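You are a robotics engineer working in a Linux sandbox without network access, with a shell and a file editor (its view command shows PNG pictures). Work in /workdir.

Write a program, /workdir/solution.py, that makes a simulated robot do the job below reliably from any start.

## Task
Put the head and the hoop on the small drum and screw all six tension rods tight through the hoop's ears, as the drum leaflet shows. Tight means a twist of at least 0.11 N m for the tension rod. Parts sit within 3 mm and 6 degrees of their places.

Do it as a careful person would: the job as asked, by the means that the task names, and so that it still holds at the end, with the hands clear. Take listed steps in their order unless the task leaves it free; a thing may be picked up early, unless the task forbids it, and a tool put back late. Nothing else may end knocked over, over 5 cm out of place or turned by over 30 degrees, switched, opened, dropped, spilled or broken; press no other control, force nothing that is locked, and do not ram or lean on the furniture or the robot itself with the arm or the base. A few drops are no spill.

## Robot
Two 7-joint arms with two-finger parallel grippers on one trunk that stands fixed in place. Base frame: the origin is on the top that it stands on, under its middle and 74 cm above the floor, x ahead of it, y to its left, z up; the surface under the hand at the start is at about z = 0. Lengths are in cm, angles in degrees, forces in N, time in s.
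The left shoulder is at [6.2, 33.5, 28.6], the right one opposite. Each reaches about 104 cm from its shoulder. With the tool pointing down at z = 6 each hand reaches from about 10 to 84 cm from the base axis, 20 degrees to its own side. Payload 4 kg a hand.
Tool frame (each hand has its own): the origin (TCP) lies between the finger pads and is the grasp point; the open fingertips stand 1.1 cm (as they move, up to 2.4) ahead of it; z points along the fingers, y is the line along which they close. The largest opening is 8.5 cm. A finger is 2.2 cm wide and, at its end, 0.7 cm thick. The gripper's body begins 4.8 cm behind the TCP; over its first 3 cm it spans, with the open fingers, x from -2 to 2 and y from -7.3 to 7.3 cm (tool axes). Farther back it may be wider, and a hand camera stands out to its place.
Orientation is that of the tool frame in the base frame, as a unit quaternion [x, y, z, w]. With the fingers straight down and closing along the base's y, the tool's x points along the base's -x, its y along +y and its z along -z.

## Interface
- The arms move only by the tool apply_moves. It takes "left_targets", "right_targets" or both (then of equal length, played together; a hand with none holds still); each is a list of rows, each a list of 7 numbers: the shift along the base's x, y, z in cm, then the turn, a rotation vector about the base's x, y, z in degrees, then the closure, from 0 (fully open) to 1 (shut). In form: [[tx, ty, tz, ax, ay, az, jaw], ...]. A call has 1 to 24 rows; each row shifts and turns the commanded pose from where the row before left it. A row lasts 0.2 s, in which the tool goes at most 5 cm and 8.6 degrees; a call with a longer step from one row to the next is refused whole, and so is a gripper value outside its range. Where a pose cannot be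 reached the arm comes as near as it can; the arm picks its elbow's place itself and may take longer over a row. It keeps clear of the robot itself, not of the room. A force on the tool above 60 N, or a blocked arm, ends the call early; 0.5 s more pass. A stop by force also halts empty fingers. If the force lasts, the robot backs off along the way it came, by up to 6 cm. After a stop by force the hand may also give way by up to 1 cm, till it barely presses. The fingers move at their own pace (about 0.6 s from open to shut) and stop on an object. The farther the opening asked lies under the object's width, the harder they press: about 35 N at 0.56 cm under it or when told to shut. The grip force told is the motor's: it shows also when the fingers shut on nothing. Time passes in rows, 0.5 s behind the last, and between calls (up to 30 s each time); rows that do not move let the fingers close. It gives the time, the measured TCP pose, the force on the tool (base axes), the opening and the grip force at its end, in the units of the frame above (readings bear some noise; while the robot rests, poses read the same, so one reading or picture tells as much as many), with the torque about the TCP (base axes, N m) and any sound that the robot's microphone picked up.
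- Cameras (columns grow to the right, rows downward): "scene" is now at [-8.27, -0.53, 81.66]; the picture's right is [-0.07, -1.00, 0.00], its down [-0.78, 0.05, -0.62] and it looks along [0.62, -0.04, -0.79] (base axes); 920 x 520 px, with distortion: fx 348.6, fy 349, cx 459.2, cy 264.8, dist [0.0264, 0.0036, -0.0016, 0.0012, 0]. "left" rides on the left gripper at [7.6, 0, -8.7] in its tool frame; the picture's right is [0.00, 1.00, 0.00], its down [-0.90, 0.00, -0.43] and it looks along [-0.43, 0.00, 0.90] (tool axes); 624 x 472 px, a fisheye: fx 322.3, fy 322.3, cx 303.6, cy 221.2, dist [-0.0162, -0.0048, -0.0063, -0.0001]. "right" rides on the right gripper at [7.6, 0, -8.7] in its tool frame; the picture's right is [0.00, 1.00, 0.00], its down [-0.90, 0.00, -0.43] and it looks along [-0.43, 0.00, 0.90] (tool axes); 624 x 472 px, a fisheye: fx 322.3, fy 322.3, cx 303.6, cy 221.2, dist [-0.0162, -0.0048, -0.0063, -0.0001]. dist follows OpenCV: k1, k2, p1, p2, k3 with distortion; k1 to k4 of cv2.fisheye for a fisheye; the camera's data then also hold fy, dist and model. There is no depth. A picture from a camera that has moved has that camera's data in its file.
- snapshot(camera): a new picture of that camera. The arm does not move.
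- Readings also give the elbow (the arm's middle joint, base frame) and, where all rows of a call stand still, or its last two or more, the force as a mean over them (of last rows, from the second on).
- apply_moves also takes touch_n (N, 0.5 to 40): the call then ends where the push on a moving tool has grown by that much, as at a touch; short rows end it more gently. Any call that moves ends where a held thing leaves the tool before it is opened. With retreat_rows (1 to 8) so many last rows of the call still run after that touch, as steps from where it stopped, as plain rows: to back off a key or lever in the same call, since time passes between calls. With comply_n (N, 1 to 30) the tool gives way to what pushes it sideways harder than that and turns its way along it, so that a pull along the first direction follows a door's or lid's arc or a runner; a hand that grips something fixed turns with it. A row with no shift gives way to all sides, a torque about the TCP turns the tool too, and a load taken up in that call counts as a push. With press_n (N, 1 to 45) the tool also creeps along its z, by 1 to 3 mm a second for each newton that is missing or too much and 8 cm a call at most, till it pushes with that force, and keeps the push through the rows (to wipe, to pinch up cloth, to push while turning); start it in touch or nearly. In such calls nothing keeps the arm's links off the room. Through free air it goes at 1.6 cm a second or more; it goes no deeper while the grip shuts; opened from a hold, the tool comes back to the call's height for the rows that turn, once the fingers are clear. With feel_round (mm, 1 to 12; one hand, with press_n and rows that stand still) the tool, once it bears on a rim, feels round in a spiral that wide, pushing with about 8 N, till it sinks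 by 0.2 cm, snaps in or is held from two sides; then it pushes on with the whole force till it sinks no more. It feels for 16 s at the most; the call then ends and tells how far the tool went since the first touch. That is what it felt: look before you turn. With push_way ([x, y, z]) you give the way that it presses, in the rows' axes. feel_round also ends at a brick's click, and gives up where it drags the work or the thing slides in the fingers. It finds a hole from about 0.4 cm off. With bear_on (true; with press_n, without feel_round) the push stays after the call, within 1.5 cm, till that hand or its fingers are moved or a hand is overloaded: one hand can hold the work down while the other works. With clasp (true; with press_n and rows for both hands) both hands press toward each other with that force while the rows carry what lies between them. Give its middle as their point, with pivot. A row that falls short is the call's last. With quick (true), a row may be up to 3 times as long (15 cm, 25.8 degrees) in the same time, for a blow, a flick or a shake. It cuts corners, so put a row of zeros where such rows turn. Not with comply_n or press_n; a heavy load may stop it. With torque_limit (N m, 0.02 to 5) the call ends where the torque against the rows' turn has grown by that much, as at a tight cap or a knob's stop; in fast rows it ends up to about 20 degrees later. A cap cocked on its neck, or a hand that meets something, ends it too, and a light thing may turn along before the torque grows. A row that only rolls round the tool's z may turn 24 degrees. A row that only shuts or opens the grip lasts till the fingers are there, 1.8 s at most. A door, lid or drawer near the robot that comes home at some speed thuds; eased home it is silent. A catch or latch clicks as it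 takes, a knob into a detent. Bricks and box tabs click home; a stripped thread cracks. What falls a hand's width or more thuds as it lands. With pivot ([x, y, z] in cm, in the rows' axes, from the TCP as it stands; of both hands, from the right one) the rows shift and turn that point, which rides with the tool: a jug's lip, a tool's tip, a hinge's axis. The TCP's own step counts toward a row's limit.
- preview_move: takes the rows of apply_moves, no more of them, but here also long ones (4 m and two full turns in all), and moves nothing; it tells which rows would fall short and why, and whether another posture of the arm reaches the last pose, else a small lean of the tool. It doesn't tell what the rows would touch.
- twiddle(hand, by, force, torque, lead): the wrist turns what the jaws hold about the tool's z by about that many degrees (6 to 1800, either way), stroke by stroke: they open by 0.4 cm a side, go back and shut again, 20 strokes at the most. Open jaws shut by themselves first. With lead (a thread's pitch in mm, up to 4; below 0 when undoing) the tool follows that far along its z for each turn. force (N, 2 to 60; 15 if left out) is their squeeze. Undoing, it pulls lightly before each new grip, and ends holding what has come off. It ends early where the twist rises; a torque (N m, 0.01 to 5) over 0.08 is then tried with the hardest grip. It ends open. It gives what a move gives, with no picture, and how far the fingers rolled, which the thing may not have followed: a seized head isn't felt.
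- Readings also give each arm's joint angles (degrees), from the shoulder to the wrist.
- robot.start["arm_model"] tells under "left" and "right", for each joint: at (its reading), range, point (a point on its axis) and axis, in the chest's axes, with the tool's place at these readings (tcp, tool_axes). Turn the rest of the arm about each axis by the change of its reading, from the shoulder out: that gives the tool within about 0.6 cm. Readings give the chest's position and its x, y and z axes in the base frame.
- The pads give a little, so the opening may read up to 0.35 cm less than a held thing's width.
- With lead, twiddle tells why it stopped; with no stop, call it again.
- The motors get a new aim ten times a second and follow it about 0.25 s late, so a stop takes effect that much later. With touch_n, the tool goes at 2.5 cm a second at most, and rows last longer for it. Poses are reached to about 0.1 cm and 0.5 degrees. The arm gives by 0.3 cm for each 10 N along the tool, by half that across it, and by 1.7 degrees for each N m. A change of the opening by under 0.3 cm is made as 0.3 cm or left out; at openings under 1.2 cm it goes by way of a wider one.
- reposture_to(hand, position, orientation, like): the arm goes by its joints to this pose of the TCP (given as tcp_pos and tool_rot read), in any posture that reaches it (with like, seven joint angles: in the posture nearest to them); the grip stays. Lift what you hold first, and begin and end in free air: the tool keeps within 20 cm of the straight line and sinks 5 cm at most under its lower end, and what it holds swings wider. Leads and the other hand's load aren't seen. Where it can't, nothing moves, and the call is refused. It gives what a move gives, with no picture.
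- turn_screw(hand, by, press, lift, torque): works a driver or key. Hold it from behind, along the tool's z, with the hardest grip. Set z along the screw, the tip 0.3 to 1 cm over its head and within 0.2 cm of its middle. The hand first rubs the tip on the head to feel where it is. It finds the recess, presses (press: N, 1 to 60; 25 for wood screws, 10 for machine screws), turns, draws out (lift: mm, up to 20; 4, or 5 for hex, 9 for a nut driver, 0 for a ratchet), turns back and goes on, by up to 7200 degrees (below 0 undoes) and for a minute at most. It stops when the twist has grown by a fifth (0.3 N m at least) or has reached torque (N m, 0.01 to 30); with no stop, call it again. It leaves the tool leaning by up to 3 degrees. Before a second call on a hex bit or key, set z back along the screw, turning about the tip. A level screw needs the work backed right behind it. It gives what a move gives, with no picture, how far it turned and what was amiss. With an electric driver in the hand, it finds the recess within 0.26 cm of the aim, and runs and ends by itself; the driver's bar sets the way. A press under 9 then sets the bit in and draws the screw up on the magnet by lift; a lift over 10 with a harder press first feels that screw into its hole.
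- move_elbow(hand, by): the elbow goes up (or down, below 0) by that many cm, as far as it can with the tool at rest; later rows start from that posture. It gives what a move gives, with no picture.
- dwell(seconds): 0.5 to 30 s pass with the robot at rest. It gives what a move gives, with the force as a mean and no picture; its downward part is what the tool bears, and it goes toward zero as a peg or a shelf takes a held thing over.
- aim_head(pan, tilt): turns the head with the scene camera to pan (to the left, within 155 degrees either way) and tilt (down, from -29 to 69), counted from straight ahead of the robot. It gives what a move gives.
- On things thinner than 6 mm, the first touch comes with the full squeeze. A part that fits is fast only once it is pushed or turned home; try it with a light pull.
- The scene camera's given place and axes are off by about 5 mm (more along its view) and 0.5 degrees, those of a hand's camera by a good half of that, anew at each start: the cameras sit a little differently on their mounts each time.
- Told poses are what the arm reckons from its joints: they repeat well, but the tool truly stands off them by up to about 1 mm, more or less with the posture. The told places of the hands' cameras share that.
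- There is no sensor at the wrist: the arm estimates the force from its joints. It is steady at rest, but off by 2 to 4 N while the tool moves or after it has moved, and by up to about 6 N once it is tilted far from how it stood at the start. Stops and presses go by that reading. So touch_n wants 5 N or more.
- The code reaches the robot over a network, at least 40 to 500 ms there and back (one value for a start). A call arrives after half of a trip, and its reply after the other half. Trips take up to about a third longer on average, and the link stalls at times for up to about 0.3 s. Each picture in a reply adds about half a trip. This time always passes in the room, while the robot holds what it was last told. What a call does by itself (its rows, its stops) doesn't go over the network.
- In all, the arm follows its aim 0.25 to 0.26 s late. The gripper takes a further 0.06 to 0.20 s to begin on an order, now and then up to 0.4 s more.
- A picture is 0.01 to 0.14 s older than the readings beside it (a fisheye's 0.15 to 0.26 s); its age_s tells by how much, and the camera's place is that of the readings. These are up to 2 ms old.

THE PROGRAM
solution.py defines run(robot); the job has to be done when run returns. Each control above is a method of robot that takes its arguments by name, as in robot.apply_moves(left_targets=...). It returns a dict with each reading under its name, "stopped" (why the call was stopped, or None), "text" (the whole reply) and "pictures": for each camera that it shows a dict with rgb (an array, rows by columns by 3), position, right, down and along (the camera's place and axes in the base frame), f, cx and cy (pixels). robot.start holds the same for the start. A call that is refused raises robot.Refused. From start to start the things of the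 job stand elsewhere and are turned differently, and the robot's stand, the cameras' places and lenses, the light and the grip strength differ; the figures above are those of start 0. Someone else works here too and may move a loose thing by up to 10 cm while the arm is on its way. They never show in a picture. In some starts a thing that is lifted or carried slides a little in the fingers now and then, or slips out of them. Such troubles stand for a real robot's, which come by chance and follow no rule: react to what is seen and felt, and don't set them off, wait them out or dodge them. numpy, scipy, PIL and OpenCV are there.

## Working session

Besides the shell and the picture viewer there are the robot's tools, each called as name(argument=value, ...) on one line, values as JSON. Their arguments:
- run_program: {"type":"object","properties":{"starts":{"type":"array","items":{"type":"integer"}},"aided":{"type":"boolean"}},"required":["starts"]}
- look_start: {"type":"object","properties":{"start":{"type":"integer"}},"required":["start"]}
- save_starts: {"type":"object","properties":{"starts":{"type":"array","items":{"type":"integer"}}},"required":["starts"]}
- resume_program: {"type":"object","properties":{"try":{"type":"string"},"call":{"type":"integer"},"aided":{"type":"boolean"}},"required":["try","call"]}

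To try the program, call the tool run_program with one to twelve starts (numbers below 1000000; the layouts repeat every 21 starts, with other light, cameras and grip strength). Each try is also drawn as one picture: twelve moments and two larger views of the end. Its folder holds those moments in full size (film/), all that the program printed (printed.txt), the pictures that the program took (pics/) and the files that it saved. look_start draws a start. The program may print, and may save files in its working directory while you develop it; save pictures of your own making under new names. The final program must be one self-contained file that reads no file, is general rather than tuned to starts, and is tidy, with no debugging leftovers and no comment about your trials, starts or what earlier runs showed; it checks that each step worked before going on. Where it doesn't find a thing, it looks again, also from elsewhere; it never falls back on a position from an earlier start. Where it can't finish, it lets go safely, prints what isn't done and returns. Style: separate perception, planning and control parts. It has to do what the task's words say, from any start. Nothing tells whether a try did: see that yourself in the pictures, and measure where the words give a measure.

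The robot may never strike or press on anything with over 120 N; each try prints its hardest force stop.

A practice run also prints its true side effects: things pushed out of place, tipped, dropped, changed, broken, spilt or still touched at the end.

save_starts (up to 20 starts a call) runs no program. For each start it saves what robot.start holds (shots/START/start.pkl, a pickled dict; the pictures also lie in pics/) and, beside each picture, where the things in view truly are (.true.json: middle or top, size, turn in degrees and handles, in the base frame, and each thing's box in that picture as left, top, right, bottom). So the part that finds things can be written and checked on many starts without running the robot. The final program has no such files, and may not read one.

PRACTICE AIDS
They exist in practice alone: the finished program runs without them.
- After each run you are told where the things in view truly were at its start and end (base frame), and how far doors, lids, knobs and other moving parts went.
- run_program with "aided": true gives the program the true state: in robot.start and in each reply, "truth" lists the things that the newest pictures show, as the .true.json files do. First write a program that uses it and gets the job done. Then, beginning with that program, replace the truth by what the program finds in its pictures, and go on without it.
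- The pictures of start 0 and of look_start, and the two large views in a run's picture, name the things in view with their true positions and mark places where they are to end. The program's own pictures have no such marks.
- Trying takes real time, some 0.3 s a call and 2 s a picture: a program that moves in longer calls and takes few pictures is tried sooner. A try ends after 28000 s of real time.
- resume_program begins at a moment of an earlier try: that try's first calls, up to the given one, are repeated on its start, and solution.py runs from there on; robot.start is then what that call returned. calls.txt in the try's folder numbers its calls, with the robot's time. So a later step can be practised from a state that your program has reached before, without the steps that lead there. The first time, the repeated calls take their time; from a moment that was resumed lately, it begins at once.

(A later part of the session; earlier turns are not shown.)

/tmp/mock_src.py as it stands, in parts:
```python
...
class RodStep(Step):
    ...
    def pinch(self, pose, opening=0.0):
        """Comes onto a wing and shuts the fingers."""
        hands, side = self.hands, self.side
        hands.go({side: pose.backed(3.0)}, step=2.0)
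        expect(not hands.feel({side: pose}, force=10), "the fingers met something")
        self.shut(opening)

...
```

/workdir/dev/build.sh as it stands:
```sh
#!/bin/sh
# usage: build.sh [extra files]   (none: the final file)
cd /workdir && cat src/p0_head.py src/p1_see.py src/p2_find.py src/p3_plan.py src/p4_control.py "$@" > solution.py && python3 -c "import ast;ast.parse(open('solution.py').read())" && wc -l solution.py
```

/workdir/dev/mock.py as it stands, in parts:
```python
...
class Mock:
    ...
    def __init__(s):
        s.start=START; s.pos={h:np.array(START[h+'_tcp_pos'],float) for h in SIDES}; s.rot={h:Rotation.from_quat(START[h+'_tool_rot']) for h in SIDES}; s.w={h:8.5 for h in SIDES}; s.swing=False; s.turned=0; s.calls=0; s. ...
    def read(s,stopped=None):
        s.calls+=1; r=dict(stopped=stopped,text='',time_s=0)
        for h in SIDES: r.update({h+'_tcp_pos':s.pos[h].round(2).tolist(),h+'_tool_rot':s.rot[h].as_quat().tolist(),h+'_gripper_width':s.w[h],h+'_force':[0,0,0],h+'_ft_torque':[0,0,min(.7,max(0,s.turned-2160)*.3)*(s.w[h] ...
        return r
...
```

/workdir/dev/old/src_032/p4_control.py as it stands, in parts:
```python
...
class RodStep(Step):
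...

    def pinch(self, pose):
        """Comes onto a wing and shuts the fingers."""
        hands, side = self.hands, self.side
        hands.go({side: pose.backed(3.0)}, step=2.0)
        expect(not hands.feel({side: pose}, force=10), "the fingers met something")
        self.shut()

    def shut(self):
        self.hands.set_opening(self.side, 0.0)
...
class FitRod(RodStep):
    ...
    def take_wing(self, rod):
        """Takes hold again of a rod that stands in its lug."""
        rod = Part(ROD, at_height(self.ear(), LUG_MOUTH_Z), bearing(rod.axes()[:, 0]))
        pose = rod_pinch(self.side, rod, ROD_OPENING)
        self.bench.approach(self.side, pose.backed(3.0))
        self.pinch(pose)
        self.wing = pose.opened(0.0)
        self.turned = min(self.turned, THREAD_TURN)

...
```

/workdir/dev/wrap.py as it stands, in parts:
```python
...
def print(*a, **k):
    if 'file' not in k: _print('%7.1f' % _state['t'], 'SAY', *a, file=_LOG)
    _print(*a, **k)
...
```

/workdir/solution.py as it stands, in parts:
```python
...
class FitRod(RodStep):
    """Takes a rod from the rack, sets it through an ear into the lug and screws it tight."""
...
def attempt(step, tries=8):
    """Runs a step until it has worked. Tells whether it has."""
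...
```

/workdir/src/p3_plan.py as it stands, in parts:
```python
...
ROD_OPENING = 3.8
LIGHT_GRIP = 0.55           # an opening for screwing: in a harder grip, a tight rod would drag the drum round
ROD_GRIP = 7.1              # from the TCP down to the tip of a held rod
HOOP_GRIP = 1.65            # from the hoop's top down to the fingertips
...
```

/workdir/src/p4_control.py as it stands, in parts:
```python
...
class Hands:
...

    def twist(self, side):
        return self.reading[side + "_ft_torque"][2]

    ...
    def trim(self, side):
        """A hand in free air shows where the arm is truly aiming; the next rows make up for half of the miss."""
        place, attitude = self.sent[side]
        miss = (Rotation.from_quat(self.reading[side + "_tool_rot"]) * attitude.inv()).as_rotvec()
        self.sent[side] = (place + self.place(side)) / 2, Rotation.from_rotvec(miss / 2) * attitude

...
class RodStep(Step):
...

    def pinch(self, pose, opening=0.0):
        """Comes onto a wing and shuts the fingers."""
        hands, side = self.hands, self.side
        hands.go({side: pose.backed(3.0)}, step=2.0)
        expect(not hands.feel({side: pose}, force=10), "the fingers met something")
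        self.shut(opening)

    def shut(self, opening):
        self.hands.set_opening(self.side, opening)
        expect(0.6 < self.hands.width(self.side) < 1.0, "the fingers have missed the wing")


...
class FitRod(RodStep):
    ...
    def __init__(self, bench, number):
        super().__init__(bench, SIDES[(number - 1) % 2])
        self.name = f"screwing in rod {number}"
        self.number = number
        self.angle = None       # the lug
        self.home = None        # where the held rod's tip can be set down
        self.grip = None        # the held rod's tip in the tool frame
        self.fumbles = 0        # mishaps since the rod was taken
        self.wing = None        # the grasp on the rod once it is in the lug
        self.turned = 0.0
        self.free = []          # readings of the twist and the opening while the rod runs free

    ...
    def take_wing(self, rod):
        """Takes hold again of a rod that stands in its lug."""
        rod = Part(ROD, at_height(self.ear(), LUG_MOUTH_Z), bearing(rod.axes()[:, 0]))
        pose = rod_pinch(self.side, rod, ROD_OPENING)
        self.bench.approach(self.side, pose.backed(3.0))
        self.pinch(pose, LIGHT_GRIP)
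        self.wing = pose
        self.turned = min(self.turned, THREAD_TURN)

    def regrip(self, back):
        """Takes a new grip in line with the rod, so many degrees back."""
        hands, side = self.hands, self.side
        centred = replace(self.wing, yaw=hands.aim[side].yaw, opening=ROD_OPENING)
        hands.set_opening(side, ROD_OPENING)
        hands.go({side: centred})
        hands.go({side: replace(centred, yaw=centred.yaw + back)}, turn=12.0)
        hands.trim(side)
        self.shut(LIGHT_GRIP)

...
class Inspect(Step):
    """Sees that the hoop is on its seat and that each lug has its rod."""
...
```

```bash
cd /workdir; cp solution.py dev/old/final_036.py; cat > /tmp/x.py <<'EOF'

def assemble(bench):
    steps = [kind(bench) for kind in (TakePosture, MeasureShell, PutHeadOn, PutHoopOn)]
    for k, step in enumerate(steps):
        if not attempt(step):
            return [step.name for step in steps[k:]] + ["screwing in the six rods"]
    steps = [FitRod(bench, number) for number in range(1, 3)]
    return [step.name for step in steps if not attempt(step, 3)]
EOF
dev/build.sh dev/wrap.py /tmp/x.py; cat dev/tw4.py; cat dev/tw6.py; for r in runs/035_* runs/033_*; do echo $r; grep 'shut' $r/log.txt | grep -v OFF | awk '{for(i=1;i<=NF;i++) if($i=="w") print $(i+1), $(i+3)}' | python3 -c "
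import sys,numpy as np
a=np.array([l.split() for l in sys.stdin],float); print(len(a),'w',np.percentile(a[:,0],[0,5,50,95,100]),'G',np.percentile(a[:,1],[0,5,50,95,100]))"; done
```

```text
1924 solution.py
import re,glob,numpy as np,pickle
np.set_printoptions(precision=2,suppress=True,linewidth=200)
pat=re.compile(r'^\s*([\d.]+) (\S+) (left|right) (\d+) (\{.*?\})? ?P (\[.*?\]) A (\S+) (\S+) (\S+) F (\[.*?\]) T (\[.*?\]) w (\S+)')
rods=[]
for f in sorted(glob.glob('runs/*/log.txt')):
    cur=[];c=None
    for l in open(f):
        m=re.match(r'\s+FIT \S+ \S+ \d+ hoop \[\s*(\S+)\s+(\S+)\s+(\S+)\s+(\S+)',l)
        if m: c=np.array([float(m[1]),float(m[2])])
        m=pat.match(l)
        if m and 'screw_in' in m[2]:
            cur.append(dict(kind=m[2].split('screw_in')[1],rows=int(m[4]),opt=m[5] or '',P=np.array(eval(m[6])),yaw=float(m[7]),F=np.array(eval(m[10])),T=eval(m[11])[2],w=float(m[12]),side=m[3]))
        if 'is tight' in l:
            if len(cur)>20: rods.append((f,l.split()[3],c,cur))
            cur=[]
pickle.dump(rods,open('/tmp/rods.pkl','wb'))
from collections import Counter
print(Counter(r[0].split('/')[1][:3] for r in rods))
import pickle,sys,numpy as np
rods=pickle.load(open('/tmp/rods.pkl','rb'))
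for f,n,c,cur in rods:
    if not any(k in f for k in sys.argv[1:]): continue
    fast=[e for e in cur if e['kind']=='.turn' and '0.35' in e['opt']]
    r=fast[-1]['P'][:2]-c; r/=np.linalg.norm(r); t=np.array([r[1],-r[0]])
    med=lambda k: np.median([k(e) for e in fast])
    T0,w0,F0=med(lambda e:e['T']),med(lambda e:e['w']),med(lambda e:e['F'][:2]@t)
    i=max(k for k,e in enumerate(cur) if e is fast[-1])
    print(f.split('/')[1],n,'w%.2f sd%.3f'%(w0,np.std([e['w'] for e in fast[1:]])),' '.join('%s%.2f/%.2f/%.0f'%(e['kind'][1],e['T']-T0,e['w']-w0,e['F'][:2]@t-F0) for e in cur[i+1:] if e['kind'] in('.turn','.let_go'))[:200])
runs/035_start37
75 w [0.8 0.8 0.8 0.8 0.8] G [33.1  33.5  34.4  43.36 43.7 ]
runs/035_start42
75 w [0.81 0.81 0.81 0.81 0.81] G [31.5  32.   32.8  41.59 41.9 ]
runs/035_start51
75 w [0.82 0.82 0.82 0.82 0.82] G [29.3  32.67 33.6  42.76 43.8 ]
runs/035_start56
76 w [0.8 0.8 0.8 0.8 0.8] G [31.6  31.9  32.75 41.7  42.4 ]
runs/035_start57
76 w [0.81 0.81 0.81 0.81 0.81] G [32.1   32.65  33.5   42.475 42.9  ]
runs/035_start61
75 w [0.79 0.79 0.79 0.79 0.79] G [32.9  33.5  34.4  43.53 44.2 ]
runs/033_start37
75 w [0.8 0.8 0.8 0.8 0.8] G [33.   33.3  34.3  43.49 44.5 ]
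runs/033_start55
75 w [0.81 0.81 0.81 0.81 0.81] G [17.   18.27 19.   22.6  23.1 ]
```

run_program(starts=[62], aided=true)

```text
start 62: the program ran to its end; ended at 821 s after 398 calls; force stops 0; side effects: none; picture: runs/037_start62/film.png
truly, at the start (base frame, cm): drum head middle [42.0, -32.0, 4.5], turned 90.0 degrees; drum hoop middle [42.0, 19.0, 2.1], turned 90.0 degrees; tension rod middle [58.8, -21.5, 4.7], turned -180.0 degrees; tension rod middle [58.8, -28.0, 4.7], turned -180.0 degrees; tension rod middle [58.8, -34.5, 4.7], turned -180.0 degrees; tension rod middle [58.8, 8.5, 4.7], turned -180.0 degrees; tension rod middle [58.8, 15.0, 4.7], turned -180.0 degrees; tension rod middle [58.8, 21.5, 4.7], turned -180.0 degrees; small drum shell middle [45.0, -6.5, 5.3], turned 90.0 degrees; small drum tray middle [47.0, -6.5, 2.5], turned 90.0 degrees; drum leaflet middle [17.1, -2.2, 13.3], turned 92.0 degrees
truly, at the end (base frame, cm): drum head middle [44.9, -6.5, 9.0], turned 89.0 degrees; drum hoop middle [44.9, -6.6, 10.1], turned 90.0 degrees; tension rod middle [44.9, -15.8, 9.6], turned 90.0 degrees; tension rod middle [58.8, -28.0, 4.7], turned -180.0 degrees; tension rod middle [58.8, -34.5, 4.7], turned -180.0 degrees; tension rod middle [45.0, 2.8, 9.6], turned -91.0 degrees; tension rod middle [58.8, 15.0, 4.7], turned -180.0 degrees; tension rod middle [58.8, 21.5, 4.7], turned -180.0 degrees; small drum shell middle [45.0, -6.5, 5.3], turned 90.0 degrees; small drum tray middle [47.0, -6.5, 2.5], turned 90.0 degrees; drum leaflet middle [17.1, -2.2, 13.3], turned 92.0 degrees; reel deck zero button middle [54.2, -72.5, 15.4], slid to -0.0 (shut 0.0, open 0.2)
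truly, parts that move: reel deck zero button slides from 0 (shut) to 2 (open) mm: -0 at the start, -0 to -0 on the way, -0 at the end; reel deck stop button slides from 0 (shut) to 2 (open) mm: -0 at the start, -0 to -0 on the way, -0 at the end; reel deck play button slides from 0 (shut) to 2 (open) mm: -0 at the start, -0 to -0 on the way, -0 at the end; reel deck wind button slides from 0 (shut) to 2 (open) mm: -0 at the start, -0 to -0 on the way, -0 at the end; reel deck rewind button slides from 0 (shut) to 2 (open) mm: -0 at the start, -0 to -0 on the way, -0 at the end
Trouble while screwing in rod 1: the fingers have missed the wing
Trouble while screwing in rod 1: the fingers have missed the wing
Trouble while screwing in rod 1: the fingers have missed the wing
Trouble while screwing in rod 2: the fingers have missed the wing
Trouble while screwing in rod 2: the fingers have missed the wing
Trouble while screwing in rod 2: the fingers have missed the wing
Not done: screwing in rod 1; screwing in rod 2
```

```bash
cd /workdir; grep -E 'FitRod|SAY' runs/037_start62/log.txt | grep -v OFF | grep -v LOOK | awk '{ $0=$0; print }' | sed -E 's/ J7.*//; s/ P \[[^]]*\]//' | grep -n -B7 -A2 'SAY' | cut -c1-200 | head -90; grep 'shut' runs/037_start62/log.txt | awk '{for(i=1;i<=NF;i++) if($i=="w") printf "%s/%s ", $(i+1), $(i+3)}'
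```

```text
72-  332.1 FitRod.screw_in.shut left 1  A 89.7 0.3 -0.2 F [0.1, 0.4, 0.3] T [-0.05, 0.13, 0.17] w 0.95 G 5.5
73-  332.9 FitRod.screw_in.turn left 1  A 88.4 0.3 -0.2 F [0.3, -0.3, 1.0] T [0.02, 0.12, 0.1] w 0.99 G 6.4
74-  333.8 FitRod.screw_in.turn left 1  A 87.6 0.3 -0.2 F [0.0, 0.3, 0.3] T [-0.12, 0.09, 0.04] w 1.03 G 7.4
75-  334.7 FitRod.screw_in.turn left 1  A 86.5 0.4 -0.3 F [-0.6, -0.3, 1.0] T [-0.09, -0.02, 0.15] w 1.03 G 6.9
76-  335.5 FitRod.screw_in.turn left 1  A 85.7 -0.1 -0.1 F [0.0, -0.8, 1.1] T [-0.19, 0.06, 0.32] w 1.06 G 7.9
77-  336.6 FitRod.screw_in.let_go left 1  A 85.1 -0.1 -0.1 F [-0.4, -0.5, 0.7] T [-0.11, -0.06, 0.08] w 3.8 G 0.0
78-  342.3 FitRod.screw_in.shut left 1  A 85.3 -0.2 0.0 F [-0.6, -0.3, 0.7] T [-0.1, -0.03, 0.23] w 1.03 G 7.2
79:  342.3 SAY Trouble while screwing in rod 1: the fingers have missed the wing
80-  347.9 FitRod.look_again.find_drum.find.overviews left 12  A -179.9 0.2 0.3 F [0.8, 0.5, -1.2] T [-0.11, -0.04, 0.02] w 8.51 G 0.0
81-  347.9 FitRod.look_again.find_drum.find.overviews right 12  A -179.7 -0.1 -0.1 F [-0.4, -1.1, -0.8] T [0.12, 0.02, -0.19] w 8.51 G 0.1
--
100-  392.6 FitRod.screw_in.shut left 1  A 85.5 -0.0 -0.2 F [1.0, -0.2, -0.5] T [-0.05, 0.19, 0.37] w 0.95 G 7.1
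101-  393.6 FitRod.screw_in.turn left 1  A 84.9 -0.0 -0.2 F [1.1, -0.5, -0.5] T [0.05, 0.13, 0.34] w 0.95 G 7.7
102-  394.8 FitRod.screw_in.let_go left 1  A 84.4 -0.0 -0.2 F [1.1, -0.1, -0.4] T [0.0, 0.14, 0.16] w 3.8 G 0.1
103-  400.5 FitRod.screw_in.shut left 1  A 84.7 -0.0 -0.2 F [1.1, -0.2, -0.5] T [-0.02, 0.15, 0.32] w 0.99 G 6.2
104-  401.4 FitRod.screw_in.turn left 1  A 83.8 -0.0 -0.2 F [1.1, -0.7, 0.0] T [0.09, 0.13, 0.22] w 1.03 G 7.1
105-  402.5 FitRod.screw_in.let_go left 1  A 83.4 -0.0 -0.2 F [1.7, -0.8, 0.3] T [0.11, 0.23, 0.13] w 3.84 G 0.1
106-  408.1 FitRod.screw_in.shut left 1  A 83.7 -0.0 -0.2 F [1.3, -0.3, 0.6] T [-0.03, 0.19, 0.33] w 1.03 G 9.4
107:  408.1 SAY Trouble while screwing in rod 1: the fingers have missed the wing
108-  414.2 FitRod.look_again.find_drum.find.overviews left 13  A -180.0 0.3 0.0 F [0.1, 0.3, -0.3] T [-0.11, -0.16, 0.06] w 8.51 G 0.1
109-  414.2 FitRod.look_again.find_drum.find.overviews right 13  A -179.7 -0.1 -0.1 F [0.4, -2.1, -1.7] T [0.26, 0.12, -0.13] w 8.51 G 0.1
--
125-  458.6 FitRod.screw_in.shut left 1  A -95.1 0.1 -0.1 F [1.2, -0.3, -0.3] T [-0.03, 0.09, 0.25] w 0.95 G 6.4
126-  459.5 FitRod.screw_in.turn left 1  A -95.9 0.1 -0.1 F [1.1, 0.2, -0.4] T [-0.09, 0.09, 0.24] w 0.99 G 7.4
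127-  460.7 FitRod.screw_in.let_go left 1  A -96.3 0.1 -0.1 F [1.1, 0.1, -0.5] T [-0.15, 0.12, 0.15] w 3.84 G 0.1
128-  466.4 FitRod.screw_in.shut left 1  A -96.0 0.1 -0.1 F [1.1, 0.1, -0.4] T [-0.15, 0.11, 0.36] w 0.99 G 9.2
129-  467.3 FitRod.screw_in.turn left 1  A -96.6 0.1 -0.1 F [0.9, 0.1, -0.2] T [-0.1, 0.12, 0.41] w 1.03 G 10.1
130-  468.4 FitRod.screw_in.let_go left 1  A -97.3 0.1 -0.1 F [1.1, 0.7, -0.1] T [-0.18, 0.0, 0.11] w 3.84 G 0.0
131-  474.2 FitRod.screw_in.shut left 1  A -96.9 0.1 -0.1 F [1.8, 0.5, 0.4] T [-0.08, 0.0, 0.3] w 1.03 G 9.3
132:  474.2 SAY Trouble while screwing in rod 1: the fingers have missed the wing
133-  479.8 FitRod.pick_up.find.overviews left 11  A 179.9 0.2 -0.1 F [0.8, 0.5, -0.3] T [-0.18, 0.01, -0.02] w 8.51 G 0.1
134-  479.8 FitRod.pick_up.find.overviews right 11  A -179.7 -0.1 -0.1 F [0.5, -2.1, -1.8] T [0.26, 0.13, -0.16] w 8.51 G 0.1
--
221-  685.2 FitRod.screw_in.turn right 1  A 86.0 0.2 -0.1 F [-1.9, -1.7, -0.3] T [0.24, 0.0, 0.03] w 0.95 G 8.3
222-  686.0 FitRod.screw_in.turn right 1  A 84.8 0.2 -0.1 F [-0.5, -1.7, -0.1] T [0.21, 0.13, 0.09] w 0.99 G 8.9
223-  687.4 FitRod.screw_in.let_go right 1  A 84.3 0.2 -0.1 F [-0.9, -1.7, 0.1] T [0.3, -0.02, -0.14] w 3.8 G 0.1
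224-  693.1 FitRod.screw_in.shut right 1  A 84.5 0.2 -0.1 F [-0.6, -2.1, -0.1] T [0.29, 0.03, 0.0] w 0.99 G 6.4
225-  694.0 FitRod.screw_in.turn right 1  A 83.8 0.2 -0.1 F [-0.5, -2.0, -1.0] T [0.28, 0.05, 0.04] w 1.03 G 7.3
226-  695.5 FitRod.screw_in.let_go right 1  A 83.4 0.2 -0.1 F [-0.2, -1.6, -1.1] T [0.24, 0.1, -0.13] w 3.76 G 0.1
227-  701.1 FitRod.screw_in.shut right 1  A 83.7 0.2 -0.1 F [-0.3, -1.7, -1.2] T [0.27, 0.09, 0.06] w 1.03 G 9.4
228:  701.1 SAY Trouble while screwing in rod 2: the fingers have missed the wing
229-  707.1 FitRod.look_again.find_drum.find.overviews left 13  A -179.9 0.1 -0.2 F [0.5, 0.3, -0.4] T [-0.08, -0.02, -0.07] w 8.51 G 0.0
230-  707.1 FitRod.look_again.find_drum.find.overviews right 13  A 179.8 0.1 -0.1 F [0.1, 0.1, -1.0] T [-0.05, 0.13, -0.14] w 8.47 G 0.1
--
242-  736.3 FitRod.screw_in.shut right 1  A -95.3 -0.1 0.2 F [0.1, -1.3, -0.3] T [0.13, -0.18, 0.03] w 0.99 G 6.7
243-  737.2 FitRod.screw_in.turn right 1  A -96.0 -0.1 0.2 F [0.7, -1.1, 0.1] T [0.1, 0.02, 0.1] w 0.99 G 6.9
244-  738.5 FitRod.screw_in.let_go right 1  A -96.5 -0.2 -0.1 F [0.4, -1.5, 0.5] T [0.18, 0.13, -0.05] w 3.84 G 0.0
245-  744.1 FitRod.screw_in.shut right 1  A -96.2 -0.2 -0.1 F [0.8, -1.9, 0.9] T [0.19, 0.16, 0.17] w 0.99 G 9.5
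246-  745.0 FitRod.screw_in.turn right 1  A -97.1 -0.1 -0.1 F [0.0, -0.2, -0.1] T [-0.09, 0.03, 0.22] w 1.03 G 10.4
247-  746.3 FitRod.screw_in.let_go right 1  A -97.5 -0.1 -0.1 F [-0.4, 1.1, -0.5] T [-0.23, 0.0, -0.05] w 3.76 G 0.1
248-  752.0 FitRod.screw_in.shut right 1  A -97.3 -0.2 -0.2 F [-0.6, 1.0, -0.7] T [-0.22, 0.02, 0.15] w 1.06 G 9.4
249:  752.0 SAY Trouble while screwing in rod 2: the fingers have missed the wing
250-  757.4 FitRod.look_again.find_drum.find.overviews left 11  A -179.9 0.1 -0.2 F [0.4, 0.3, -0.7] T [-0.11, 0.03, -0.03] w 8.51 G 0.1
251-  757.4 FitRod.look_again.find_drum.find.overviews right 11  A 179.8 0.1 -0.2 F [-1.3, -1.1, 0.1] T [0.03, 0.02, -0.05] w 8.51 G 0.2
--
266-  798.1 FitRod.screw_in.shut right 1  A -94.6 0.0 0.2 F [-1.1, -1.9, 0.0] T [0.28, -0.2, 0.12] w 0.95 G 6.2
267-  799.0 FitRod.screw_in.turn right 1  A -95.4 0.1 0.1 F [-0.9, -1.0, -1.6] T [0.1, -0.19, 0.17] w 0.99 G 6.8
268-  800.7 FitRod.screw_in.let_go right 1  A -96.0 0.0 0.2 F [-1.0, -0.9, -1.8] T [0.11, -0.19, -0.01] w 3.84 G 0.1
269-  806.4 FitRod.screw_in.shut right 1  A -95.7 -0.1 0.1 F [-1.0, -0.9, -1.6] T [0.11, -0.2, 0.21] w 0.99 G 9.9
270-  807.2 FitRod.screw_in.turn right 1  A -96.6 0.0 0.2 F [-1.1, -2.0, -0.4] T [0.31, -0.18, 0.29] w 1.03 G 10.7
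271-  808.5 FitRod.screw_in.let_go right 1  A -97.2 0.0 0.2 F [-1.9, -2.7, -1.2] T [0.43, -0.27, 0.04] w 3.84 G 0.1
272-  814.2 FitRod.screw_in.shut right 1  A -96.8 0.0 0.2 F [-1.7, -2.7, -1.1] T [0.44, -0.25, 0.25] w 1.03 G 9.7
273:  814.2 SAY Trouble while screwing in rod 2: the fingers have missed the wing
274:  821.3 SAY Not done: screwing in rod 1; screwing in rod 2
0.8/21.6 0.8/3.5 0.8/5.0 0.8/5.2 0.8/5.1 0.8/4.8 0.8/4.9 0.8/5.0 0.8/4.6 0.8/4.9 0.8/4.7 0.8/4.7 0.95/5.5 1.03/7.2 0.8/4.9 0.87/7.1 0.87/7.8 0.91/8.2 0.95/7.1 0.99/6.2 1.03/9.4 0.8/4.4 0.91/7.6 0.91/7.4 0.95/6.4 0.99/9.2 1.03/9.3 0.8/22.0 0.8/3.9 0.8/5.1 0.8/5.2 0.8/5.2 0.8/5.5 0.8/5.6 0.8/5.2 0.8/5.1 0.8/4.7 0.8/5.4 0.8/4.8 0.8/5.1 0.91/8.1 0.87/7.2 0.87/7.1 0.87/6.7 0.91/7.7 0.99/6.4 1.03/9.4 0.8/7.0 0.99/6.7 0.99/9.5 1.06/9.4 0.8/5.4 0.87/4.2 0.91/6.6 0.95/6.2 0.99/9.9 1.03/9.7 
```

```bash
cd /workdir; for r in runs/037_start62 runs/033_start55 runs/035_start37; do echo $r; grep -E 'FitRod' $r/log.txt | grep -v OFF | grep -v LOOK | sed -E 's/ J7.*//; s/ P \[[^]]*\]//; s/ F \[[^]]*\]//' | sed -n 5,32p | cut -c1-170; done; grep -h TEXT runs/037_start62/log.txt | sort | uniq -c | sort -rn | head
```

```text
runs/037_start62
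  177.9 FitRod.pick_up.pinch left 6 {'touch_n': 10} A 179.4 -0.3 0.1 T [-0.08, 0.04, 0.23] w 3.0 G 0.1
  179.2 FitRod.pick_up.pinch.shut left 1  A 179.4 0.2 -0.0 T [-0.16, 0.04, 0.11] w 0.8 G 21.6
  180.7 FitRod.pick_up left 4  A 179.4 0.2 0.1 T [-0.02, 0.13, 0.0] w 0.8 G 21.8
  184.4 FitRod.set_in.approach left 15  A -90.2 -0.2 -0.2 T [0.22, 0.06, -0.08] w 0.8 G 21.4
  187.7 FitRod.set_in left 4  A -90.2 -0.2 0.3 T [0.02, 0.21, 0.09] w 0.8 G 22.0
  189.4 FitRod.set_in left 5 {'touch_n': 6.0} A -90.2 -0.1 0.2 T [-0.09, -0.01, 0.28] w 0.8 G 22.3
  192.8 FitRod.set_in.through_ear left 6 {'touch_n': 6.0} A -90.2 -0.1 0.2 T [-0.04, 0.07, 0.17] w 0.8 G 21.8
  195.2 FitRod.set_in.into_lug left 8 {'touch_n': 6.0} A -90.2 -0.1 0.2 T [-0.09, 0.08, 0.23] w 0.8 G 21.6
  199.3 FitRod.screw_in.turn left 17 {'torque_limit': 0.35} A 70.2 0.0 0.2 T [-0.08, -0.19, 0.07] w 0.8 G 22.3
  200.6 FitRod.screw_in.turn.regrip left 1  A 70.0 -0.0 0.3 T [-0.1, -0.11, 0.12] w 3.8 G 0.2
  201.4 FitRod.screw_in.turn.regrip left 1  A 70.2 0.0 0.2 T [-0.1, -0.11, 0.11] w 3.8 G 0.0
  205.1 FitRod.screw_in.turn.regrip left 15  A -110.0 -0.2 0.1 T [-0.06, -0.07, -0.03] w 3.8 G 0.1
  206.4 FitRod.screw_in.turn.regrip.shut left 1  A -110.1 0.3 -0.2 T [-0.02, -0.12, 0.02] w 0.8 G 3.5
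  210.1 FitRod.screw_in.turn left 15 {'torque_limit': 0.35} A 70.0 0.2 0.1 T [-0.17, 0.03, 0.03] w 0.8 G 3.8
  211.4 FitRod.screw_in.turn.regrip left 1  A 70.0 0.1 -0.1 T [-0.14, 0.07, 0.01] w 3.84 G 0.1
  212.2 FitRod.screw_in.turn.regrip left 1  A 70.0 0.1 -0.1 T [-0.14, 0.08, 0.0] w 3.84 G 0.1
  216.1 FitRod.screw_in.turn.regrip left 15  A -109.7 0.0 0.0 T [-0.17, 0.22, 0.03] w 3.84 G 0.1
  217.4 FitRod.screw_in.turn.regrip.shut left 1  A -109.8 0.0 0.0 T [-0.2, 0.16, 0.0] w 0.8 G 5.0
  221.1 FitRod.screw_in.turn left 15 {'torque_limit': 0.35} A 69.6 0.1 0.1 T [-0.12, 0.18, 0.05] w 0.8 G 5.6
  222.4 FitRod.screw_in.turn.regrip left 1  A 69.8 0.2 0.1 T [-0.16, 0.2, 0.04] w 3.84 G 0.2
  223.3 FitRod.screw_in.turn.regrip left 1  A 69.8 0.2 0.1 T [-0.15, 0.2, 0.04] w 3.84 G 0.0
  226.9 FitRod.screw_in.turn.regrip left 15  A -109.8 0.1 0.1 T [-0.24, 0.13, 0.03] w 3.84 G 0.0
  228.3 FitRod.screw_in.turn.regrip.shut left 1  A -110.0 0.1 0.1 T [-0.21, 0.26, -0.02] w 0.8 G 5.2
  232.7 FitRod.screw_in.turn left 15 {'torque_limit': 0.35} A 69.6 0.1 0.1 T [-0.08, -0.1, -0.01] w 0.8 G 5.2
  234.8 FitRod.screw_in.turn.regrip left 1  A 69.8 0.1 0.1 T [-0.02, 0.19, 0.14] w 3.84 G 0.0
  235.6 FitRod.screw_in.turn.regrip left 1  A 69.6 0.1 0.1 T [-0.02, 0.18, 0.13] w 3.84 G 0.0
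  239.3 FitRod.screw_in.turn.regrip left 15  A -110.0 0.0 -0.3 T [-0.08, 0.25, 0.07] w 3.84 G 0.0
  240.7 FitRod.screw_in.turn.regrip.shut left 1  A -110.2 -0.0 -0.2 T [-0.09, 0.24, 0.07] w 0.8 G 5.1
runs/033_start55
  174.5 FitRod.pick_up.pinch left 6 {'touch_n': 10} A -179.9 -0.1 -0.1 T [0.14, 0.0, 0.01] w 3.07 G 0.1
  175.8 FitRod.pick_up.pinch.shut left 1  A -179.9 -0.1 -0.1 T [0.14, -0.04, 0.01] w 0.81 G 22.6
  177.3 FitRod.pick_up left 4  A -179.9 -0.1 -0.0 T [0.42, 0.01, -0.04] w 0.81 G 22.6
  181.1 FitRod.set_in.approach left 15  A -90.2 0.2 -0.0 T [0.48, 0.13, -0.2] w 0.81 G 23.1
  185.2 FitRod.set_in left 4  A -89.7 -0.4 0.1 T [0.14, 0.16, -0.23] w 0.81 G 22.3
  186.9 FitRod.set_in left 5 {'touch_n': 6.0} A -89.7 -0.3 -0.0 T [0.4, 0.12, -0.03] w 0.81 G 22.9
  191.0 FitRod.set_in.through_ear left 6 {'touch_n': 6.0} A -89.7 -0.2 -0.1 T [0.47, 0.11, -0.02] w 0.81 G 22.9
  193.3 FitRod.set_in.into_lug left 8 {'touch_n': 6.0} A -89.7 -0.3 -0.0 T [0.38, -0.1, -0.07] w 0.81 G 23.1
  197.8 FitRod.screw_in.turn left 17 {'torque_limit': 0.35} A 70.0 -0.2 0.1 T [0.03, 0.16, -0.08] w 0.81 G 22.5
  199.1 FitRod.screw_in.turn.regrip left 1  A 70.0 -0.2 0.1 T [0.09, 0.27, -0.08] w 3.81 G 0.0
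  199.9 FitRod.screw_in.turn.regrip left 1  A 70.0 -0.2 0.1 T [0.1, 0.28, -0.09] w 3.81 G 0.1
  203.7 FitRod.screw_in.turn.regrip left 15  A -110.0 -0.1 0.1 T [0.14, 0.15, -0.03] w 3.77 G 0.1
  205.1 FitRod.screw_in.turn.regrip.shut left 1  A -109.8 -0.1 -0.1 T [0.22, 0.1, -0.04] w 0.81 G 20.2
  208.7 FitRod.screw_in.turn left 15 {'torque_limit': 0.35} A 69.6 -0.1 -0.2 T [0.21, 0.01, -0.13] w 0.81 G 19.9
  210.0 FitRod.screw_in.turn.regrip left 1  A 69.8 -0.2 -0.1 T [0.18, -0.02, -0.11] w 3.81 G 0.1
  210.8 FitRod.screw_in.turn.regrip left 1  A 69.8 -0.2 -0.1 T [0.2, -0.01, -0.11] w 3.81 G 0.0
  214.5 FitRod.screw_in.turn.regrip left 15  A -110.0 0.1 0.2 T [0.23, 0.17, -0.14] w 3.81 G 0.0
  215.9 FitRod.screw_in.turn.regrip.shut left 1  A -110.0 -0.1 -0.2 T [0.3, -0.11, -0.14] w 0.81 G 19.5
  219.5 FitRod.screw_in.turn left 15 {'torque_limit': 0.35} A 69.6 -0.2 0.0 T [-0.17, -0.01, -0.02] w 0.81 G 19.8
  220.8 FitRod.screw_in.turn.regrip left 1  A 69.8 -0.2 0.0 T [-0.17, -0.04, -0.04] w 3.81 G 0.0
  221.6 FitRod.screw_in.turn.regrip left 1  A 69.8 -0.2 0.0 T [-0.18, -0.04, -0.04] w 3.81 G 0.1
  225.3 FitRod.screw_in.turn.regrip left 15  A -109.9 -0.3 -0.1 T [0.24, -0.12, 0.06] w 3.81 G 0.0
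  226.7 FitRod.screw_in.turn.regrip.shut left 1  A -110.1 0.0 -0.3 T [0.0, -0.11, 0.06] w 0.81 G 20.2
  230.4 FitRod.screw_in.turn left 15 {'torque_limit': 0.35} A 69.9 0.0 -0.3 T [0.48, 0.08, -0.05] w 0.81 G 19.8
  231.7 FitRod.screw_in.turn.regrip left 1  A 70.0 0.1 -0.1 T [0.5, 0.02, -0.04] w 3.81 G 0.1
  232.6 FitRod.screw_in.turn.regrip left 1  A 70.0 0.1 -0.1 T [0.48, 0.02, -0.03] w 3.81 G 0.0
  236.2 FitRod.screw_in.turn.regrip left 15  A -109.7 0.1 0.1 T [0.03, 0.01, 0.03] w 3.81 G 0.1
  238.4 FitRod.screw_in.turn.regrip.shut left 1  A -110.2 0.2 -0.1 T [0.17, 0.04, 0.02] w 0.81 G 19.3
runs/035_start37
  187.8 FitRod.pick_up.pinch left 6 {'touch_n': 10} A -179.5 -0.1 -0.1 T [0.09, 0.16, 0.03] w 2.95 G 0.1
  189.2 FitRod.pick_up.pinch.shut left 1  A -179.5 0.0 -0.1 T [0.09, 0.15, 0.02] w 0.8 G 43.3
  190.8 FitRod.pick_up left 4  A -179.5 0.0 -0.1 T [0.02, 0.15, -0.06] w 0.8 G 43.9
  194.6 FitRod.set_in.approach left 15  A -90.2 0.2 0.1 T [0.16, 0.35, 0.12] w 0.8 G 43.2
  198.2 FitRod.set_in left 4  A -89.8 -0.0 0.2 T [0.07, 0.34, 0.09] w 0.8 G 44.1
  200.0 FitRod.set_in left 5 {'touch_n': 6.0} A -89.8 -0.0 0.2 T [-0.01, 0.1, 0.16] w 0.8 G 43.6
  203.8 FitRod.set_in.through_ear left 6 {'touch_n': 6.0} A -89.8 0.0 0.0 T [0.14, 0.21, 0.19] w 0.8 G 44.0
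  206.2 FitRod.set_in.into_lug left 8 {'touch_n': 6.0} A -89.8 -0.1 0.1 T [0.05, 0.28, 0.13] w 0.8 G 43.7
  210.4 FitRod.screw_in.turn left 17 {'torque_limit': 0.35} A 69.8 -0.0 -0.2 T [-0.18, 0.18, 0.03] w 0.8 G 43.7
  211.8 FitRod.screw_in.turn.regrip left 1  A 69.9 -0.0 -0.2 T [-0.15, 0.18, 0.04] w 3.84 G 0.1
  212.8 FitRod.screw_in.turn.regrip left 1  A 69.9 -0.0 -0.2 T [-0.17, 0.19, 0.04] w 3.84 G 0.0
  216.6 FitRod.screw_in.turn.regrip left 15  A -110.0 0.1 -0.3 T [0.09, 0.21, 0.08] w 3.84 G 0.0
  218.1 FitRod.screw_in.turn.regrip.shut left 1  A -110.0 -0.0 -0.2 T [0.0, 0.14, 0.03] w 0.8 G 34.8
  221.9 FitRod.screw_in.turn left 15 {'torque_limit': 0.35} A 69.9 -0.0 -0.2 T [0.03, 0.16, 0.01] w 0.8 G 34.9
  223.3 FitRod.screw_in.turn.regrip left 1  A 70.0 -0.0 -0.2 T [0.01, 0.14, 0.03] w 3.84 G 0.0
  224.3 FitRod.screw_in.turn.regrip left 1  A 70.0 -0.0 -0.2 T [0.01, 0.16, 0.02] w 3.84 G 0.0
  228.1 FitRod.screw_in.turn.regrip left 15  A -109.8 -0.2 0.3 T [0.1, -0.02, -0.08] w 3.84 G 0.1
  229.6 FitRod.screw_in.turn.regrip.shut left 1  A -110.2 0.2 -0.0 T [0.04, -0.02, -0.09] w 0.8 G 35.5
  236.2 FitRod.screw_in.turn left 15 {'torque_limit': 0.35} A 69.6 -0.0 -0.2 T [-0.12, -0.02, -0.04] w 0.8 G 35.2
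  237.6 FitRod.screw_in.turn.regrip left 1  A 69.6 -0.0 -0.2 T [-0.11, -0.01, -0.03] w 3.77 G 0.1
  238.6 FitRod.screw_in.turn.regrip left 1  A 69.6 -0.0 -0.2 T [-0.09, 0.0, -0.04] w 3.77 G 0.0
  242.4 FitRod.screw_in.turn.regrip left 15  A -110.1 0.1 -0.1 T [-0.02, 0.2, 0.11] w 3.77 G 0.0
  243.9 FitRod.screw_in.turn.regrip.shut left 1  A -110.4 -0.1 -0.3 T [-0.03, 0.19, 0.11] w 0.8 G 34.8
  247.8 FitRod.screw_in.turn left 15 {'torque_limit': 0.35} A 69.6 -0.2 0.1 T [0.06, 0.18, 0.03] w 0.8 G 35.1
  249.2 FitRod.screw_in.turn.regrip left 1  A 69.8 -0.1 -0.1 T [-0.12, 0.13, 0.0] w 3.77 G 0.1
  250.2 FitRod.screw_in.turn.regrip left 1  A 69.8 -0.1 -0.1 T [-0.13, 0.13, 0.01] w 3.77 G 0.0
  253.9 FitRod.screw_in.turn.regrip left 15  A -110.0 0.1 -0.1 T [0.06, 0.08, 0.03] w 3.77 G 0.0
  255.5 FitRod.screw_in.turn.regrip.shut left 1  A -110.4 0.2 -0.1 T [0.06, 0.09, 0.03] w 0.8 G 35.6
```

```bash
cd /workdir; for r in runs/*/log.txt; do python3 - "$r" <<'EOF'
import sys,re,numpy as np
f=sys.argv[1]; full=[];light=[]
for l in open(f):
    m=re.match(r'^\s*([\d.]+) (\S+) (left|right) .* w (\S+) G (\S+)',l)
    if m and m[2].endswith('pick_up.pinch.shut'): full.append(float(m[5]))
    if m and m[2].endswith('regrip.shut'): light.append(float(m[5]))
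if full and f>'runs/031': print(f, 'full %.1f'%np.median(full), 'regrip', np.round(np.percentile(light,[0,50,100]),1) if light else '')
EOF
done; ls runs | grep -E '^03[1-7]' | tr '\n' ' '
```

```text
runs/033_start37/log.txt full 43.9 regrip [33.  34.3 35.9]
runs/033_start55/log.txt full 22.7 regrip [17.  19.  20.2]
runs/034_start37/log.txt full 43.7 regrip [ 0.   1.8 31.1]
runs/034_start51/log.txt full 42.8 regrip [ 0.1  2.  30.2]
runs/034_start57/log.txt full 43.0 regrip [ 0.   2.5 31.1]
runs/034_start61/log.txt full 43.8 regrip [ 0.4  1.7 31.1]
runs/035_start37/log.txt full 43.5 regrip [33.1 34.4 36.1]
runs/035_start42/log.txt full 41.8 regrip [31.5 32.7 34.2]
runs/035_start51/log.txt full 43.0 regrip [29.3 33.5 35.3]
runs/035_start56/log.txt full 42.0 regrip [31.6 32.7 33.9]
runs/035_start57/log.txt full 42.7 regrip [32.1 33.4 35.2]
runs/035_start61/log.txt full 43.8 regrip [32.9 34.4 35.9]
runs/037_start62/log.txt full 21.8 regrip [3.5 5.  5.6]
031_start37 032_start37 032_start4 033_start37 033_start55 034_start37 034_start51 034_start57 034_start61 035_start37 035_start42 035_start51 035_start56 035_start57 035_start61 036_start62 036_start63 036_start67 036_start68 036_start69 036_start70 036_start71 036_start72 036_start73 036_start74 036_start75 036_start76 037_start62 
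```

```bash
cd /workdir; python3 - <<'EOF'
def sub(path, pairs):
    s=open(path).read()
    for a,b in pairs:
        assert s.count(a)==1,(a,s.count(a))
        s=s.replace(a,b)
    open(path,'w').write(s)
sub('src/p3_plan.py',[("LIGHT_GRIP = 0.55           # an opening for screwing: in a harder grip, a tight rod would drag the drum round\n",
"LIGHT_GRIP = 0.55           # an opening just under a wing's thickness\nFIRM_SQUEEZE = 25.0         # N, enough to screw a rod tight\n")])
sub('src/p4_control.py',[
('''    def twist(self, side):
''','''    def squeeze(self, side):
        return self.reading[side + "_gripper_force"]

    def twist(self, side):
'''),
("    def pinch(self, pose, opening=0.0):","    def pinch(self, pose):"),
("        self.shut(opening)\n\n    def shut(self, opening):","        self.shut()\n\n    def shut(self, opening=0.0):"),
("        self.pinch(pose, LIGHT_GRIP)\n","        self.pinch(pose)\n"),
('''        self.turned = 0.0
        self.free = []''','''        self.screw_grip = LIGHT_GRIP
        self.turned = 0.0
        self.free = []'''),
('''    def regrip(self, back):
''','''    def grip_to_screw(self):
        """In a hard grip a tight rod would drag the drum round, so a light one is used if it is firm enough."""
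        self.shut(self.screw_grip)
        if self.screw_grip and self.hands.squeeze(self.side) < FIRM_SQUEEZE:
            self.screw_grip = 0.0
            self.shut()

    def regrip(self, back):
'''),
("        hands.trim(side)\n        self.shut(LIGHT_GRIP)","        hands.trim(side)\n        self.grip_to_screw()"),
("                    self.shut(LIGHT_GRIP)","                    self.grip_to_screw()"),
])
sub('dev/mock.py',[("h+'_force':[0,0,0],","h+'_force':[0,0,0],h+'_gripper_force':s.grip,"),("s.calls=0;","s.calls=0; s.grip=random.choice([20,34]);")])
EOF
diff -r src dev/old/src_029; python3 dev/mock.py 12 4; cat > /tmp/x.py <<'EOF'

def assemble(bench):
    steps = [kind(bench) for kind in (TakePosture, MeasureShell, PutHeadOn, PutHoopOn)]
    for k, step in enumerate(steps):
        if not attempt(step):
            return [step.name for step in steps[k:]] + ["screwing in the six rods"]
    steps = [FitRod(bench, number) for number in range(1, 7)]
    return [step.name for step in (*steps, Inspect(bench)) if not attempt(step, 4)]
EOF
dev/build.sh dev/wrap.py /tmp/x.py
```

```text
diff -r src/p3_plan.py dev/old/src_029/p3_plan.py
10,11d9
< LIGHT_GRIP = 0.55           # an opening just under a wing's thickness
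< FIRM_SQUEEZE = 25.0         # N, enough to screw a rod tight
diff -r src/p4_control.py dev/old/src_029/p4_control.py
30,32d29
<     def squeeze(self, side):
<         return self.reading[side + "_gripper_force"]
< 
477,478c474,475
<     def shut(self, opening=0.0):
<         self.hands.set_opening(self.side, opening)
---
>     def shut(self):
>         self.hands.set_opening(self.side, 0.0)
590d586
<         self.screw_grip = LIGHT_GRIP
710c706
<         self.wing = Pose(at_height(tip, LUG_MOUTH_Z + ROD_GRIP), aim.yaw)
---
>         self.wing = Pose(at_height(tip, LUG_MOUTH_Z + ROD_GRIP), aim.yaw, opening=0.0)
721c717
<         self.wing = pose
---
>         self.wing = pose.opened(0.0)
724,730d719
<     def grip_to_screw(self):
<         """In a hard grip a tight rod would drag the drum round, so a light one is used if it is firm enough."""
<         self.shut(self.screw_grip)
<         if self.screw_grip and self.hands.squeeze(self.side) < FIRM_SQUEEZE:
<             self.screw_grip = 0.0
<             self.shut()
< 
739c728
<         self.grip_to_screw()
---
>         self.shut()
786c775
<                     self.grip_to_screw()
---
>                     self.shut()
calls 550 Rod 1 is tight: it has borne 0.70 N m.
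Rod 2 is tight: it has borne 0.70 N m.
Rod 3 is tight: it has borne 0.70 N m.
Rod 4 is tight: it has borne 0.70 N m.
Rod 5 is tight: it has borne 0.70 N m.
Rod 6 is tight: it has borne 0.70 N m.
The drum is assembled.

10 Rod 1 is tight: it has borne 0.70 N m.
10 Rod 2 is tight: it has borne 0.70 N m.
10 Rod 4 is tight: it has borne 0.70 N m.
9 Rod 3 is tight: it has borne 0.70 N m.
1936 solution.py
```

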